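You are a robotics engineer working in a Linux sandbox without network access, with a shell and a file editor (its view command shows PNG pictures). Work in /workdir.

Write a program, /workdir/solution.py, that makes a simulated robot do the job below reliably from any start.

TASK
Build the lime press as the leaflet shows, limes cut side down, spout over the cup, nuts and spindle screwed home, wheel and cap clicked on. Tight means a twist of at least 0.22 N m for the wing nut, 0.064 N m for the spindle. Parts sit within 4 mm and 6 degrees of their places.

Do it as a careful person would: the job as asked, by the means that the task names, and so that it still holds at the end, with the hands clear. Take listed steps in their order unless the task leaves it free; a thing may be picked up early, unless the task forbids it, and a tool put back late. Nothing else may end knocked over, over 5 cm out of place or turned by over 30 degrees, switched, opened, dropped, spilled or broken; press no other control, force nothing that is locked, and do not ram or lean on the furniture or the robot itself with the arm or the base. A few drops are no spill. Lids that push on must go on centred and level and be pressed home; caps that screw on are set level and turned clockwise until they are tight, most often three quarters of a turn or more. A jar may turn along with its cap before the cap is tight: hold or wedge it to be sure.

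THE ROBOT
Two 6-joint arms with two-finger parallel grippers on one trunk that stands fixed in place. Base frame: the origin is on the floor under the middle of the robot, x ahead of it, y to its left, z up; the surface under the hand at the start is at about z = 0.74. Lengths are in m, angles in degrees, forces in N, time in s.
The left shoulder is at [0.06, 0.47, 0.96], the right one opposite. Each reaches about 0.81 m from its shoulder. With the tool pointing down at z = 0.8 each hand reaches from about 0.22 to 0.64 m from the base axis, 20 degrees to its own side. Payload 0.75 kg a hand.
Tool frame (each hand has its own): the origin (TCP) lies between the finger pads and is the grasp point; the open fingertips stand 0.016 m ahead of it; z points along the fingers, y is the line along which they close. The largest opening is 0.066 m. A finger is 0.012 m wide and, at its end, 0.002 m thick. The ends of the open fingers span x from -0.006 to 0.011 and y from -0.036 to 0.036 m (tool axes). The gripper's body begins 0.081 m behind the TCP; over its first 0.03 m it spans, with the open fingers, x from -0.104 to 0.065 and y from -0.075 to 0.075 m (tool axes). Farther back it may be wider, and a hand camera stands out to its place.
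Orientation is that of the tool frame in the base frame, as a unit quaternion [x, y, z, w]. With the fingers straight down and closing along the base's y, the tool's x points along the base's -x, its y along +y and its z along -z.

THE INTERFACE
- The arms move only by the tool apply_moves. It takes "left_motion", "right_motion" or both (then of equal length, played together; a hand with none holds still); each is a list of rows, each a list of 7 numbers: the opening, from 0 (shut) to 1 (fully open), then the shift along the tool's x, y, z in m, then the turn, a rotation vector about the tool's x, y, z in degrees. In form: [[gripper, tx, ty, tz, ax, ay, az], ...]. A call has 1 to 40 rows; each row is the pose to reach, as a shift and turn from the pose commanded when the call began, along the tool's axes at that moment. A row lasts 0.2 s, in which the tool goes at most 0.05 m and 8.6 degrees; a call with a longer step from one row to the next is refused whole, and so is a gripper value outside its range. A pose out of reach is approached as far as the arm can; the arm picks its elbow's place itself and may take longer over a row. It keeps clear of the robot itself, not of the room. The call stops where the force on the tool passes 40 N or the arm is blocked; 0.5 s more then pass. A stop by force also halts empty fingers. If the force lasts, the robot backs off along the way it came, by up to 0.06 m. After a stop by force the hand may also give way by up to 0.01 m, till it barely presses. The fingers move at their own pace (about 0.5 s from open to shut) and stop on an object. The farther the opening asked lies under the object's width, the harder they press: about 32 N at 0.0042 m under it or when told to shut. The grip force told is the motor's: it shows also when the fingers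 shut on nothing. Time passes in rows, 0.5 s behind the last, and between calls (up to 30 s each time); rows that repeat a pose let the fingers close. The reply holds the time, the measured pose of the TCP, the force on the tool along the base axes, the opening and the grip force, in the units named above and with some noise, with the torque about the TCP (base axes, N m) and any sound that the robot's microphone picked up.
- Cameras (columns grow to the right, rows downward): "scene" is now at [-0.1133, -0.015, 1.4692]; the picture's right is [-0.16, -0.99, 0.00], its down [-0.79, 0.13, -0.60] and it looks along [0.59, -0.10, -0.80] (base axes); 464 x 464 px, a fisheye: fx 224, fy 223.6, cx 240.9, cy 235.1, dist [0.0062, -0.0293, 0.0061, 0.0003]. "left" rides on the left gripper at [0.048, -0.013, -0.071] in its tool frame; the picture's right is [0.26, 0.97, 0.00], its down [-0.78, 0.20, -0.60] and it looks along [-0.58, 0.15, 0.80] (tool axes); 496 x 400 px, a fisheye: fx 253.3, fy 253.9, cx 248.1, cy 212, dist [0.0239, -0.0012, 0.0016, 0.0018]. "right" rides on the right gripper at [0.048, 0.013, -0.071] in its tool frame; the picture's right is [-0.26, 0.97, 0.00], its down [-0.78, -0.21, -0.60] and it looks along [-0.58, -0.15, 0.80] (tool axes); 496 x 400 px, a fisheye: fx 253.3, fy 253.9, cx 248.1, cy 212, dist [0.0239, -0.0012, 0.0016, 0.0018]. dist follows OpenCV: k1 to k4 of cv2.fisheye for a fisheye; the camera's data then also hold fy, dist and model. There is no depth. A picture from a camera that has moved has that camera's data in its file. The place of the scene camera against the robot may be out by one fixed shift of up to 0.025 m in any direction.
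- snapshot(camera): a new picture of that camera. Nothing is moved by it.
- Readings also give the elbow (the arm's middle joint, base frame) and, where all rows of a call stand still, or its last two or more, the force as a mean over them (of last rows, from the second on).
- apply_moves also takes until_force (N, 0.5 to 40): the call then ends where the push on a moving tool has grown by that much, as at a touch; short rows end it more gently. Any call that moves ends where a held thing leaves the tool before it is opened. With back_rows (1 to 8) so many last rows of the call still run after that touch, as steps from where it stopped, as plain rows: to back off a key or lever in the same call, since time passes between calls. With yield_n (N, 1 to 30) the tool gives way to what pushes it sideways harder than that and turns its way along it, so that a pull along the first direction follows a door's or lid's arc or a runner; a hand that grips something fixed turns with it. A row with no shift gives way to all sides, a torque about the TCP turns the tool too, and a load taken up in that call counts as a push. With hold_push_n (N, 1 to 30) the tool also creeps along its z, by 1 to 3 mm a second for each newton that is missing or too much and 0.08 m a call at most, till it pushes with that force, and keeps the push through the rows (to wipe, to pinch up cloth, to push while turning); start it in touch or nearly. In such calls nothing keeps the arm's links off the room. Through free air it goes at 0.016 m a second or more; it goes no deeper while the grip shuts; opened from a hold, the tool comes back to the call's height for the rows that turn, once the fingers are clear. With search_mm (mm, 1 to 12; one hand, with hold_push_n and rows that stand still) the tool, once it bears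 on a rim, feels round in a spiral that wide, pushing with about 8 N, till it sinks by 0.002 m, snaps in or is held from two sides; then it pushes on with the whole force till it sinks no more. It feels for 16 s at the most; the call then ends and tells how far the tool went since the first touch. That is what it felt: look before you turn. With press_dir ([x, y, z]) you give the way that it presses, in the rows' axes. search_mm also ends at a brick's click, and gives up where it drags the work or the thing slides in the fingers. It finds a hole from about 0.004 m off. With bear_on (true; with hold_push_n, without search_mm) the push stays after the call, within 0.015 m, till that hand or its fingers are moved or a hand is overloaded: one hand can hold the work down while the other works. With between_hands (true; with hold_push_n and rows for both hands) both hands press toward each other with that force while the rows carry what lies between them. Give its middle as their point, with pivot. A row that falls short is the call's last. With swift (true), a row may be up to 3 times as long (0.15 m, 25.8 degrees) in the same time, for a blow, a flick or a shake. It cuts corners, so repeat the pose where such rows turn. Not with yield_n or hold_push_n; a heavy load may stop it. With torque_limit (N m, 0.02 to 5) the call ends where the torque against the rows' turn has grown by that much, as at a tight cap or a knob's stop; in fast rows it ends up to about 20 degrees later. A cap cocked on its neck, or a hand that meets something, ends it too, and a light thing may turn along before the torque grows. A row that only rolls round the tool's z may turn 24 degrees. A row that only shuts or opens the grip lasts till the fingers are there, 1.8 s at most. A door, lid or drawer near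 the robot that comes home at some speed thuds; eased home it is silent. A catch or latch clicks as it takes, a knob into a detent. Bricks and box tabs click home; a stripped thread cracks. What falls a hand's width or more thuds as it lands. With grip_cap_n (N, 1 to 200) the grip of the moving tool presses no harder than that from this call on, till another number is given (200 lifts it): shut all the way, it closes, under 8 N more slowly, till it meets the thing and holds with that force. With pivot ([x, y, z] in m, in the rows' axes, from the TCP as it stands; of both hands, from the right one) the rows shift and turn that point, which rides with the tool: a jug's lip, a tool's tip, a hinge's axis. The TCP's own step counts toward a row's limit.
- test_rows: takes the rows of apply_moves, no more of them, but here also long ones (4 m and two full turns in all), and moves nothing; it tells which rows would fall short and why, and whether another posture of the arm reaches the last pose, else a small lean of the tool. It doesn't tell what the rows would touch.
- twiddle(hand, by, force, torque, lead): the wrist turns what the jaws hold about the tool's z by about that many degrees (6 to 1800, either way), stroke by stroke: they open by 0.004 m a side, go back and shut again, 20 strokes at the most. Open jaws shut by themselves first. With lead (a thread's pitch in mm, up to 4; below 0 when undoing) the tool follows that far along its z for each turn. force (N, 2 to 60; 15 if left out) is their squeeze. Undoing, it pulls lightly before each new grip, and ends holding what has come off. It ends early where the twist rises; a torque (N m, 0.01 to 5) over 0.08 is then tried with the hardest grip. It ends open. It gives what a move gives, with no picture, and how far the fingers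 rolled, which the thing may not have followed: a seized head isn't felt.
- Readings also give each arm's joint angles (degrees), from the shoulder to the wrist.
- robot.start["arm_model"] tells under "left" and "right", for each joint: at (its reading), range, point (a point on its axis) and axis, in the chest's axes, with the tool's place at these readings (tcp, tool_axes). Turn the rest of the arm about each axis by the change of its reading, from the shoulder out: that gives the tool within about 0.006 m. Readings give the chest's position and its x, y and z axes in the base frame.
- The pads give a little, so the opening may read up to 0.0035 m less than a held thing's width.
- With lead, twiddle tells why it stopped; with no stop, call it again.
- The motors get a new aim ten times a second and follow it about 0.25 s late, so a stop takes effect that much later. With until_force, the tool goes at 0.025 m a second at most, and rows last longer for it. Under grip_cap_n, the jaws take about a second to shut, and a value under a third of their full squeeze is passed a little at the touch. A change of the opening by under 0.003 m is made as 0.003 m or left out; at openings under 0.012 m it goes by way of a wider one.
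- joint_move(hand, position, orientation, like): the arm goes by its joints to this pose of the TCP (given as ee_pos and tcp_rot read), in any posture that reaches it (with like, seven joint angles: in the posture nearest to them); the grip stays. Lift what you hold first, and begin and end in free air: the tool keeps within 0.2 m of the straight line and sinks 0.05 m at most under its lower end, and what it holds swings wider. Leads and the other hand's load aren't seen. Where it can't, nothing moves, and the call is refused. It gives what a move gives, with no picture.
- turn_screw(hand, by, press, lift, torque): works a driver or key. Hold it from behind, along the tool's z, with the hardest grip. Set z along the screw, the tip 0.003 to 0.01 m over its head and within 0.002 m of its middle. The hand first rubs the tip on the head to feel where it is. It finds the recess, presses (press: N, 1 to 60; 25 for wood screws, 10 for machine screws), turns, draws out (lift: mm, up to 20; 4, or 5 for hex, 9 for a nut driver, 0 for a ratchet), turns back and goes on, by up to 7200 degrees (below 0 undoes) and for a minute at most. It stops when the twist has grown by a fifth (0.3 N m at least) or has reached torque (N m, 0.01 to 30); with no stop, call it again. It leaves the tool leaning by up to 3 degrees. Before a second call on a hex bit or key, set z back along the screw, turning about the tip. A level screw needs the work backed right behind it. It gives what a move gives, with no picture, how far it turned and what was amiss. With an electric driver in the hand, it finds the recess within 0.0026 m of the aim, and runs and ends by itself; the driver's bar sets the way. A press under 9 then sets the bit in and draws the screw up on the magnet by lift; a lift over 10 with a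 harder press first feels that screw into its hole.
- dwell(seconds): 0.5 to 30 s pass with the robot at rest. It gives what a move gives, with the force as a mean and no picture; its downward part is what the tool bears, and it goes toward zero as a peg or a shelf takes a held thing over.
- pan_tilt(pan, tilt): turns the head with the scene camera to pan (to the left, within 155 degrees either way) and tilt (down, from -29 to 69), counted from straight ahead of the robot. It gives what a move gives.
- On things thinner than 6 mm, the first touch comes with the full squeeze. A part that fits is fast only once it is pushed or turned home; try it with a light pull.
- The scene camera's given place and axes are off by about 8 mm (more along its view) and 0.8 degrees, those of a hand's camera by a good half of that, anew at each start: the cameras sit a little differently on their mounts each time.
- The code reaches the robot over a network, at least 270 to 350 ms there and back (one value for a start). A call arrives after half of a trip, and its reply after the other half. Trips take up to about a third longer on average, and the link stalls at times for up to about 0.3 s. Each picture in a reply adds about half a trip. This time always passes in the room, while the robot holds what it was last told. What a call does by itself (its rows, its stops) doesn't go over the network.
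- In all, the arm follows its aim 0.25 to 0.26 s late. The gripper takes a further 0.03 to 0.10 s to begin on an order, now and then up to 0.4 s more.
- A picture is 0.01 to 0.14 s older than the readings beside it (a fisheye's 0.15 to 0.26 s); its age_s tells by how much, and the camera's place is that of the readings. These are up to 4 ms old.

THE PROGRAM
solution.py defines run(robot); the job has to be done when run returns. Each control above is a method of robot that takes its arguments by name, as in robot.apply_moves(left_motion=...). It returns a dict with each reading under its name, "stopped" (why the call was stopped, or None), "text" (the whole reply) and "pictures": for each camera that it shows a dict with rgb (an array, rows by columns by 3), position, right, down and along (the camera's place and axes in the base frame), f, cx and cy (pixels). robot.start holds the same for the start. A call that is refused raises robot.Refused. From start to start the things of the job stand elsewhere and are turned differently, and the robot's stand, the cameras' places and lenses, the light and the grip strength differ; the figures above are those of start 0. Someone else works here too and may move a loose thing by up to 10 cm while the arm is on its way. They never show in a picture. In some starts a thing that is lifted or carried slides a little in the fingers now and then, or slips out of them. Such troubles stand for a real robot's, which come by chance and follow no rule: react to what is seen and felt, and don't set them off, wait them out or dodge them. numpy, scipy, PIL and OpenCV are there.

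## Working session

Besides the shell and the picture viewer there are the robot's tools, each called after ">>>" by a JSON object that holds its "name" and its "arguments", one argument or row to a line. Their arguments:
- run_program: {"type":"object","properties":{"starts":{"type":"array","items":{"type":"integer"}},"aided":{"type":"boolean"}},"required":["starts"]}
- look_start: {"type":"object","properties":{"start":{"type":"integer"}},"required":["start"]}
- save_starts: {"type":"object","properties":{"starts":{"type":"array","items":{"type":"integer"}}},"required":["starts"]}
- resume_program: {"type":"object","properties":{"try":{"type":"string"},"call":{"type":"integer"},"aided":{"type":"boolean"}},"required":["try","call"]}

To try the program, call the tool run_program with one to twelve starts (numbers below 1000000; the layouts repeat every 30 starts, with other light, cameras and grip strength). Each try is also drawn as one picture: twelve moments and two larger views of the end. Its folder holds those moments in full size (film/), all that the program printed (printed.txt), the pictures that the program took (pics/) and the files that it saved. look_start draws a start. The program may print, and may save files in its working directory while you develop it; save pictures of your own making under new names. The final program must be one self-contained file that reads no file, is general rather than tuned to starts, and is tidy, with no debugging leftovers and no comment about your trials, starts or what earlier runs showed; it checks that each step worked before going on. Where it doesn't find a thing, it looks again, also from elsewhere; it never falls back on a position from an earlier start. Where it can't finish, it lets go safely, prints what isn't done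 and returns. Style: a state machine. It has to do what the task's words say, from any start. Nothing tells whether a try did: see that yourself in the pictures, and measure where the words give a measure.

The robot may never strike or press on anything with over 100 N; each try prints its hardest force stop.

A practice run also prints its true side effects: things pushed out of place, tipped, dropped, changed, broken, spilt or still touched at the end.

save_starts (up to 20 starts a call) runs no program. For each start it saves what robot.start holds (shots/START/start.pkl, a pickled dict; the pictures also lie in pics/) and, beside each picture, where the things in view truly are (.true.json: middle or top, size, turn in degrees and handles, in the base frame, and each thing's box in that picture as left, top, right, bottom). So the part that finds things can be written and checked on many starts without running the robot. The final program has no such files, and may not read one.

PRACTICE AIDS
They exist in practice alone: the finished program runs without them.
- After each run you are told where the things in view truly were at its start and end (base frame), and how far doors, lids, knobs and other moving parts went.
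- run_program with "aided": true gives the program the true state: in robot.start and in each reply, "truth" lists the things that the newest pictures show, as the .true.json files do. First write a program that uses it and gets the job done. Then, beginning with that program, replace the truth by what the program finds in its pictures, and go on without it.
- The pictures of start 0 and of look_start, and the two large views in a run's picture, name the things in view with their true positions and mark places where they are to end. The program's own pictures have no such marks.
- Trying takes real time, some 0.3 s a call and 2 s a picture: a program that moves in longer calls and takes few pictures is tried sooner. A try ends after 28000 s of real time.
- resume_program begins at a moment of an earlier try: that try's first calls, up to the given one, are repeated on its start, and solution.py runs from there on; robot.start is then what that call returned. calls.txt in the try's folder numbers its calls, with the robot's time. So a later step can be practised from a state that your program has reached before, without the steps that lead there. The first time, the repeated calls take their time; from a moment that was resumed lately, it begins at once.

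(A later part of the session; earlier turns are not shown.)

```bash
cd /workdir; wc -l src/*; cat src/60_plan*
```

```text
   132 src/00_head.py
   225 src/10_arm.py
   115 src/15_shapes.py
    91 src/16_parts.py
   136 src/20_view.py
   118 src/30_calib.py
   127 src/40_fit.py
   252 src/50_find.py
   159 src/55_grasps.py
   362 src/60_plan.py
   276 src/70_cell.py
   600 src/80_job.py
  2593 total


# ---------------------------------------------------------------- keeping clear

def skin(sections, spacing):
    """Points (m) on a solid given in mm by its cross-sections: z, least and most x, least and most y."""
    sections, points = np.array(sections, float), []
    for z in np.linspace(sections[0, 0], sections[-1, 0], int(np.ptp(sections[:, 0]) / spacing) + 2):
        x0, x1, y0, y1 = (np.interp(-z, -sections[:, 0], column) for column in sections[:, 1:].T)
        xs, ys = (np.linspace(low, high, int((high - low) / 9) + 2) for low, high in ((x0, x1), (y0, y1)))
        points += [(x, y, z) for x in xs for y in ys if z == sections[0, 0] or x in (x0, x1) or y in (y0, y1)]
    return np.array(points) * MM


FINGER = skin([(16, -1.3, 9, 0, 2.3), (-36, -21, 23, 5, 25), (-50, -26, 28, 6, 26), (-70, -23, 23, 6, 26)], 6)
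GRIPPER = np.concatenate([skin(sections, 12) for sections in (
    [(-70, -26, 26, -80, 80), (-104, -26, 26, -80, 80)], [(-68, 30, 62, -27, 27), (-82, 30, 70, -27, 27)],
    [(-84, -100, -30, -27, 27), (-101, -112, -30, -27, 27), (-135, -116, -30, -27, 27)],
    [(-128, -38, 38, -38, 38), (-210, -38, 38, -38, 38)])])
MARGINS = np.array([0, 2, 4, 7, 11, 18])
TALLEST_LOOSE = 0.045
MAP_CORNER, MAP_SIZE = np.array([0, -0.85]), (960, 1800)


def hand_points(opening):
    finger = FINGER + [0, opening / 2, 0]
    return np.concatenate([finger, finger * [1, -1, 1], GRIPPER])


def map_cells(points):
    return tuple(np.clip((points[..., k] - MAP_CORNER[k]) / MM + 0.5, 0, MAP_SIZE[k] - 1).astype(np.int32)
                 for k in range(2))


def height_map(things):
    """The height of the things over the table in cells of a millimetre, in steps of a tenth."""
    heights = np.zeros(MAP_SIZE, np.int16)
    for thing in things:
        points = np.concatenate([thing.points, carry(thing.frame, thing.kind.edge_points)])
        own, cells = np.zeros_like(heights), map_cells(points)
        np.maximum.at(own, cells, ((points[:, 2] - TABLE) / MM * 10).astype(np.int16))
        window = tuple(slice(max(cell.min() - 35, 0), cell.max() + 35) for cell in cells)
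        kernel = np.ones((int(3 * thing.kind.spacing / MM) | 1,) * 2, np.uint8)
        heights[window] = np.maximum(heights[window], cv2.morphologyEx(own[window], cv2.MORPH_CLOSE, kernel))
    return heights


def widened(image, by):
    return cv2.dilate(image, cv2.getStructuringElement(cv2.MORPH_ELLIPSE, (2 * by + 1, 2 * by + 1)))


class Terrain:
    """What stands on the table, what is planned to, and the robot's trunk, as height maps widened by margins."""

    def __init__(self, things, arms, planned=()):
        heights = height_map(things)
        if planned:
            heights = np.maximum(heights, widened(height_map(planned), 8))
        heights[:175] = np.maximum(heights[:175], 1050)
        for arm in arms:
            cv2.circle(heights, tuple(int(cell) for cell in map_cells(arm.shoulder)[::-1]), 110, 2700, -1)
        self.maps = [heights]
        for step in np.diff(MARGINS):
            self.maps.append(widened(self.maps[-1], int(step)))

    def gaps(self, points, level=0):
        """How high points are over what lies under them."""
        return points[..., 2] - TABLE - self.maps[level][map_cells(points)] * (MM / 10)

    def room(self, arm, q, points):
        """The widest margin (mm) that points riding on the tool have in each posture, or -1."""
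        elbow, wrist, _, tools = chain(arm.shoulder, q)
        along, across = np.array(list(itertools.product(np.linspace(0, 0.6, 8), (-0.025, 0, 0.025)))).T[..., None]
        sideways = unit(np.cross(elbow - wrist, Z))
        forearm = wrist[:, None] + along * (elbow - wrist)[:, None] + across * sideways[:, None] - 0.05 * Z
        room = np.full(len(q), -1)
        for first in range(0, len(q), 1000):
            left = np.arange(first, min(first + 1000, len(q)))
            left = left[self.gaps(forearm[left], -1).min(1) > 0]
            placed = carry(tools[left].astype(np.float32), points).astype(np.float32)
            for level, margin in enumerate(MARGINS):
                clear = self.gaps(placed, level).min(1, initial=1) > -1.2 * MM
                left, placed = left[clear], placed[clear]
                room[left] = margin
        return room


def raised(arm, q, height):
    """The posture with the tool at a height, drawn toward the shoulder as far as the reach demands."""
    tool = arm.tool_at(q)
    tool[2, 3] = max(height, tool[2, 3])
    wrist = tool[:3, 3] - HAND * tool[:3, 2] - arm.shoulder
    most = np.sqrt(max(max(WRIST_REACH, length(chain(arm.shoulder, q)[1] - arm.shoulder)) ** 2 - wrist[2] ** 2, 0))
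    tool[:2, 3] -= unit(wrist[:2]) * max(length(wrist[:2]) - most, 0)
    up = arm.solve(tool)
    up[5] = q[5] + wrap(up[5] - q[5])
    return np.clip(up, np.minimum(JOINT_LOW, q), np.maximum(JOINT_HIGH, q))


def joint_line(arm, start, end, step=0.028):
    """Postures between two, the first left out."""
    tools = arm.tool_at(np.linspace(start, end, 9))
    way = length(np.diff(tools[:, :3, 3], axis=0)).sum()
    spin = length(rotation_vector(np.swapaxes(tools[:-1, :3, :3], 1, 2) @ tools[1:, :3, :3])).sum()
    return np.linspace(start, end, int(max(way / step, spin / (7 * DEG))) + 2)[1:]


def route(arm, start, goal, terrain, points):
    """Postures that take points riding on the tool up, over whatever is in the way, and down to a goal."""
    heights = [arm.tool_at(q)[2, 3] for q in (start, goal)]
    for level in max(heights) + np.array([0, 0.025, 0.05, 0.08, 0.11, 0.15, 0.19, 0.24, 0.3]):
        up, down = ([raised(arm, q, z) for z in np.linspace(low, level, int((level - low) / 0.025) + 2)]
                    for q, low in zip((start, goal), heights))
        if np.isnan([up[-1], down[-1]]).any():
            break
        across = joint_line(arm, up[-1], down[-1], 0.015)
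        swept_points = carry(arm.tool_at(across), points)
        lowest = terrain.gaps(swept_points, -1).min()
        if len(across) > 5:
            lowest = min(lowest, swept_points[..., 2].min() - TABLE - TALLEST_LOOSE)
        if lowest > 14 * MM and terrain.room(arm, np.array([*up[3:], *across, *down[1:]]), points).min() >= 0:
            rise, fall = (leg[1:] if level > low + 2 * MM else [] for leg, low in zip((up, down), heights))
            return np.array([*rise, *rise[-1:], *joint_line(arm, up[-1], down[-1]), *fall[::-1], goal])
    raise Failed(f"the {arm.side} arm has no free way")


# ---------------------------------------------------------------- planning transfers

FINGER_GAP, TIGHT_GAP, RELEASE_GAP = 7 * MM, 3.5 * MM, 2 * MM
BRUSHING = np.array([2, 4, 6]) * MM


def opening_for(grasp, gap=FINGER_GAP):
    return min(grasp.width + 2 * gap, FULL_OPENING)


def posture_cost(arm, tools, rise):
    """How awkward it is for an arm to come down by a height onto tool poses; it shuns those where it was blocked."""
    q, above_q = arm.solve(tools), arm.solve(shifted(tools, rise * Z))
    margin = np.minimum(joint_margin(q), joint_margin(above_q)) / DEG
    lean = angle_between(tools[..., :3, 2], -Z) / DEG
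    cost = (np.maximum(20 - margin, 0) / 10) ** 2 + (lean / 40) ** 2 + (q[..., 3] / 1.5) ** 2 + (q[..., 5] / 4) ** 2
    for snag in arm.snags:
        near = np.maximum(1 - length(tools[..., :3, 3] - snag[:3, 3]) / 0.15, 0)
        cost = cost + near * (4 + 6 * np.maximum(1 - angle_between(tools[..., :3, 2], snag[:3, 2]) / (35 * DEG), 0))
    return q, np.where(margin > 2, cost, np.inf)


def grasp_costs(arm, name, frames, terrain, gap=TIGHT_GAP, rise=0.04, along=np.zeros(3)):
    """For each frame of a part and each grasp, the least cost over the part's symmetries, and that symmetry.
    Fingers that close along a given direction cost less."""
    grasps = GRASPS[name]
    tools = frames[:, None, None] @ symmetries(name)[:, None] @ np.array([grasp.tool for grasp in grasps])
    costs = np.full(tools.shape[:3], np.inf)
    slant = np.abs(tools[..., 2, 1])
    most_slant = np.where(np.arange(len(frames)) == 0, 0.75, 0.33 if name == "nut" else 0.1)
    usable = (tools[..., 2, 2] < -0.45) & (slant < most_slant[:, None, None])
    for index, grasp in enumerate(grasps):
        chosen = usable[:, :, index]
        q, cost = posture_cost(arm, tools[:, :, index][chosen], rise)
        able = np.isfinite(cost)
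        room = terrain.room(arm, q[able], hand_points(opening_for(grasp, gap)))
        cost[able] += np.where(room < 0, np.inf, 16 / (room + 2.0))
        costs[:, :, index][chosen] = cost + grasp.cost + (slant[:, :, index][chosen] / 0.3) ** 2
    costs -= 15 * (tools[..., :3, 1] @ along) ** 2
    return costs.min(1), costs.argmin(1)


def within_reach(name, frames, arms, terrain):
    """For each frame of a part, whether an arm can take it from there."""
    return np.any([np.isfinite(grasp_costs(arm, name, frames, terrain)[0]).any(1) for arm in arms], 0)


def can_take(thing, arms, terrain):
    return within_reach(thing.name, thing.frame[None], arms, terrain)[0]


def terrain_in_turn(name, site, things, arms):
    """The fixtures, and the press on a site as far as it is built when the last part of a name has its turn."""
    press = [Thing("base", site)]
    last = max(index for index, seat in enumerate(SEATS) if seat.name == name)
    press += [Thing(seat.name, seat.on(press[0])) for seat in SEATS[:last]]
    return Terrain([thing for thing in things if thing.name in FIXTURES], arms, press)


def ways_down(thing):
    """How a thing can be put down: the spindle doesn't stand, and a nut on its side keeps to its roll."""
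    if thing.name == "nut":
        return [np.eye(3), min(LYING_NUT, key=lambda rest: abs(rest[2, :2].prod() - thing.frame[2, :2].prod()))]
    return thing.kind.rests[thing.name == "spindle":]


def staging_frames(thing, arms, taken, area):
    """Ways to put a thing down for a while: where both arms reach, near the building arm, and near the thing."""
    kind, taken = thing.kind, taken.copy()
    (x0, x1), (y0, y1) = map_cells(area)
    taken[:x0] = taken[x1:] = taken[:, :y0] = taken[:, y1:] = True
    free = cv2.distanceTransform((~taken).astype(np.uint8), cv2.DIST_L2, 3) * MM
    spots = np.array(list(itertools.product(*[np.arange(low, high, 0.02) for low, high in area.T])))
    shapes = []
    for rest in ways_down(thing):
        sweep = 2 * np.pi / (len(symmetries(thing.name)) if rest[2, 2] > 0.99 else 1)
        shapes += [kind.resting(turn(Z, yaw) @ rest, np.zeros(2))
                   for yaw in np.arange(0, sweep - DEG, min(sweep / 12, 30 * DEG) if sweep > 1 else 1)]
    shapes, shifts = np.array(shapes), np.column_stack([spots, np.zeros(len(spots))])
    outlines = carry(shapes, kind.points[::len(kind.points) // 120 + 1])
    spare = np.array([free[map_cells(outline + shifts[:, None])].min(1) for outline in outlines])
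    roomiest = np.where(spare.max(0) > 0.013, np.minimum(spare.max(0), 0.04), -np.inf)
    reach = np.array([length(spots - arm.shoulder[:2]) for arm in arms])
    away, chosen = length(spots - thing.middle[:2]), set()
    for rank, count in ((reach.max(0), 7), (np.abs(reach[0] - 0.42) + 0.3 * away, 4),
                        (away + np.maximum(reach.min(0) - 0.5, 0), 3)):
        rank = rank - 1.5 * roomiest
        for _ in range(count):
            chosen.add(index := rank.argmin())
            rank[length(spots - spots[index]) < 0.03] += 1
    frames = [shifted(shape, shifts[index]) for index in chosen for shape in shapes[spare[:, index] > 0.013]]
    return np.array(frames).reshape(-1, 4, 4)


@dataclass
class Transfer:
    """One arm takes a thing by a grasp and puts it down; the turns pick among the thing's symmetries."""
    arm: Arm
    thing: Thing
    seat: Seat = None
    grasp: Grasp = None
    start_turn: np.ndarray = field(default_factory=pose)
    end_turn: np.ndarray = field(default_factory=pose)
    goal: np.ndarray = None


def plan_transfer(thing, seat, base, arms, terrain, staging, mishaps, at_once=True):
    """The first of the cheapest transfers that bring a thing to its seat, by way of staging frames if need be.
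    Where nothing else will do, the back of a finger may brush what stands beside the thing."""
    name, grasps, turns = thing.name, GRASPS[thing.name], symmetries(thing.name)
    frames = np.concatenate([thing.frame[None], staging])
    seating = np.array([grasp.seating for grasp in grasps])
    goal = seat.on(base)
    last, last_turn = grasp_costs(arms[0], name, shifted(goal, Z * seat.release * MM)[None], terrain, RELEASE_GAP,
                                  (25 + seat.entry - seat.release) * MM)
    last = last[0] + seating if at_once else seating
    costs, best_turns = zip(*[grasp_costs(arm, name, frames, terrain) for arm in arms])
    for arm, cost, best_turn in zip(arms, costs, best_turns):
        for overlap in BRUSHING:
            shut = np.isinf(cost[0])
            brushing, brushing_turn = grasp_costs(arm, name, frames[:1], terrain, TIGHT_GAP - overlap)
            cost[0, shut], best_turn[0, shut] = brushing[0, shut] + 20 + 3 * overlap / MM, brushing_turn[0, shut]
        cost += [3 * mishaps[arm, grasp] for grasp in grasps]
    direct = costs[0] + last
    remaining = direct.min(1)
    moves = np.array([(cost[:, None] + cost).min(-1) for cost in costs]) + 5
    moves += 2 * length(frames[:, None, :3, 3] - frames[:, :3, 3])
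    moves[:, :, 0] = np.inf
    for _ in range(2):
        remaining = np.minimum(remaining, (moves + remaining).min((0, 2)))
    first = moves[:, 0] + remaining
    if at_once and direct[0].min() <= first.min() and np.isfinite(direct[0].min()):
        g = direct[0].argmin()
        return Transfer(arms[0], thing, seat, grasps[g], turns[best_turns[0][0, g]], turns[last_turn[0, g]])
    if not np.isfinite(first.min()):
        raise Lost(thing, "can't be brought to its place as it seems to lie")
    a, f = np.unravel_index(first.argmin(), first.shape)
    g = (costs[a][0] + costs[a][f]).argmin()
    start_turn, goal = turns[best_turns[a][0, g]], frames[f] @ turns[best_turns[a][f, g]]
    return Transfer(arms[a], thing, None, grasps[g], start_turn, goal=goal)


def plan_put_down(transfer, terrain, frames):
    """The transfer that sets a thing, held as it is, on the handiest of some frames."""
    arm, name = transfer.arm, transfer.thing.name
    costs, turns = (table[:, GRASPS[name].index(transfer.grasp)] for table in grasp_costs(arm, name, frames, terrain))
    best = (costs + 10 * length(frames[:, :3, 3] - arm.tool[:3, 3])).argmin()
    if not np.isfinite(costs[best]):
        raise Failed(f"there is no place to put the {name} down")
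    return replace(transfer, seat=None, goal=frames[best] @ symmetries(name)[turns[best]])


# ---------------------------------------------------------------- planning where the base stands

ROD_HOLD = 168


def base_awkwardness(frames, arm):
    """How far the building arm is from easy reach of a base; infinite where it can't work on it."""
    spots = carry(frames, np.array([(0, 0, 0), (0, -POST_SPAN, 0), (0, POST_SPAN, 0), (CUP_AHEAD, 0, 0)]) * MM)
    reach = length(spots[..., :2] - arm.shoulder[:2])
    spare = np.minimum(np.array([0.515, 0.53, 0.53, 0.57]) - reach, reach - 0.27).min(-1)
    return np.where(spare > 0, (np.maximum(0.05 - spare, 0) / 0.02) ** 2, np.inf)


def slide(start, end, count=12):
    """Frames of the base on its way over the table."""
    share = np.linspace(0, 1, count)
    spin = wrap(bearing(end[:3, 0]) - bearing(start[:3, 0]))
    return pose(start[:3, 3] + share[:, None] * (end - start)[:3, 3], turn(Z, share * spin) @ start[:3, :3])


def swept(frames, points):
    """Which points the base's plate passes over on its way, with a margin that grows along it."""
    corners = np.array(rounded(BASE_OUTLINE, 25))[::3] * MM
    normals = unit(np.roll(corners, -1, 0) - corners)[:, ::-1] * [1, -1]
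    inside = np.zeros(len(points), bool)
    for back, margin in zip(inverse(frames), np.linspace(4 * MM, 18 * MM, len(frames))):
        inside |= (carry(back, points)[:, :2] @ normals.T - (corners * normals).sum(1)).max(1) < margin
    return inside


def swept_cells(frames):
    cells = np.argwhere(np.ones((MAP_SIZE[0] // 4, MAP_SIZE[1] // 4))) * 4 * MM + MAP_CORNER + 2 * MM
    inside = swept(frames, np.column_stack([cells, np.full(len(cells), TABLE)]))
    return np.kron(inside.reshape(MAP_SIZE[0] // 4, -1), np.ones((4, 4), bool))


def rod_holds(frames, arms, terrain):
    """The cost, and for each arm the tool's pose in the base's frame, of the best two-handed hold along a way."""
    options = []
    for arm in arms:
        holds = np.array([pose((0, y * MM, 0)) @ grasp.tool for y in POSTS
                          for grasp in pinches((0, 0, ROD_HOLD), 7.6, 8, (35, 45, 55), yaws=range(0, 360, 15))])
        q, cost = posture_cost(arm, frames[::len(frames) // 4, None] @ holds, 0.045)
        cost = cost.max(0)
        for index in np.flatnonzero(np.isfinite(cost)):
            if terrain.room(arm, q[:, index], hand_points(0.03)).min() < MARGINS[-2]:
                cost[index] = np.inf
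        options.append([(cost[index], holds[index]) for index in np.argsort(cost)[:12] if np.isfinite(cost[index])])
    hand = hand_points(0.03)[::6]
    for (a, first), (b, second) in sorted(itertools.product(*options), key=lambda pair: pair[0][0] + pair[1][0]):
        if length(carry(first, hand)[:, None] - carry(second, hand)).min() > 0.035:
            return a + b, (first, second)
    return np.inf, None


def plan_drag(base, things, arms, area):
    """Frames that take the base to where the left arm can build on it, with the least to clear out of the way."""
    grid = np.array(list(itertools.product(np.arange(0.28, 0.6, 0.015), np.arange(0, 0.4, 0.015),
                                           np.arange(-90, 91, 10) * DEG)))
    ends = pose(np.column_stack([grid[:, :2], np.full(len(grid), base.frame[2, 3])]),
                turn(Z, grid[:, 2]) @ base.frame[:3, :3])
    rods = carry(ends, np.array([(0, y, 0) for y in POSTS]) * MM)
    stretch = np.maximum(length(rods[..., :2] - arms[1].shoulder[:2]).min(1) - 0.67, 0)
    crowding = np.maximum(0.115 - rods[..., 1].min(1), 0)
    cost = (base_awkwardness(ends, arms[0]) + (stretch / 0.025) ** 2 + (crowding / 0.025) ** 2
            + 12 * length(grid[:, :2] - base.frame[:2, 3]) + 1.5 * grid[:, 2] ** 2)
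    cost[carry(ends, base.kind.corners[::9])[..., 0].min(1) < area[0, 0] - 0.005] = np.inf
    others = [thing for thing in things if thing is not base]
    outlines = [thing.points[::len(thing.points) // 150 + 1] for thing in others]
    owners = np.repeat(np.arange(len(others)), [len(outline) for outline in outlines])
    tolls = np.array([np.inf if thing.name in FIXTURES else 2 for thing in others])
    tried = [index for index in np.argsort(cost)[:500] if np.isfinite(cost[index])]
    for index in tried:
        cost[index] += tolls[np.unique(owners[swept(slide(base.frame, ends[index]), np.concatenate(outlines))])].sum()
    fixtures = [thing for thing in others if thing.name in FIXTURES]
    terrain, before = Terrain(fixtures, arms), Terrain([base, *fixtures], arms)
    shut_in = [thing for thing in others
               if thing not in fixtures and not can_take(thing, arms, before) and can_take(thing, arms, terrain)]
    for index in sorted(tried, key=lambda index: cost[index])[:40]:
        frames, after = slide(base.frame, ends[index]), Terrain(fixtures, arms, [Thing("base", ends[index])])
        if np.isfinite(cost[index]) and all(can_take(thing, arms, after) for thing in shut_in):
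            if rod_holds(frames, arms, terrain)[0] < 9:
                return frames
    raise Failed("there is no way to bring the base within reach")
```

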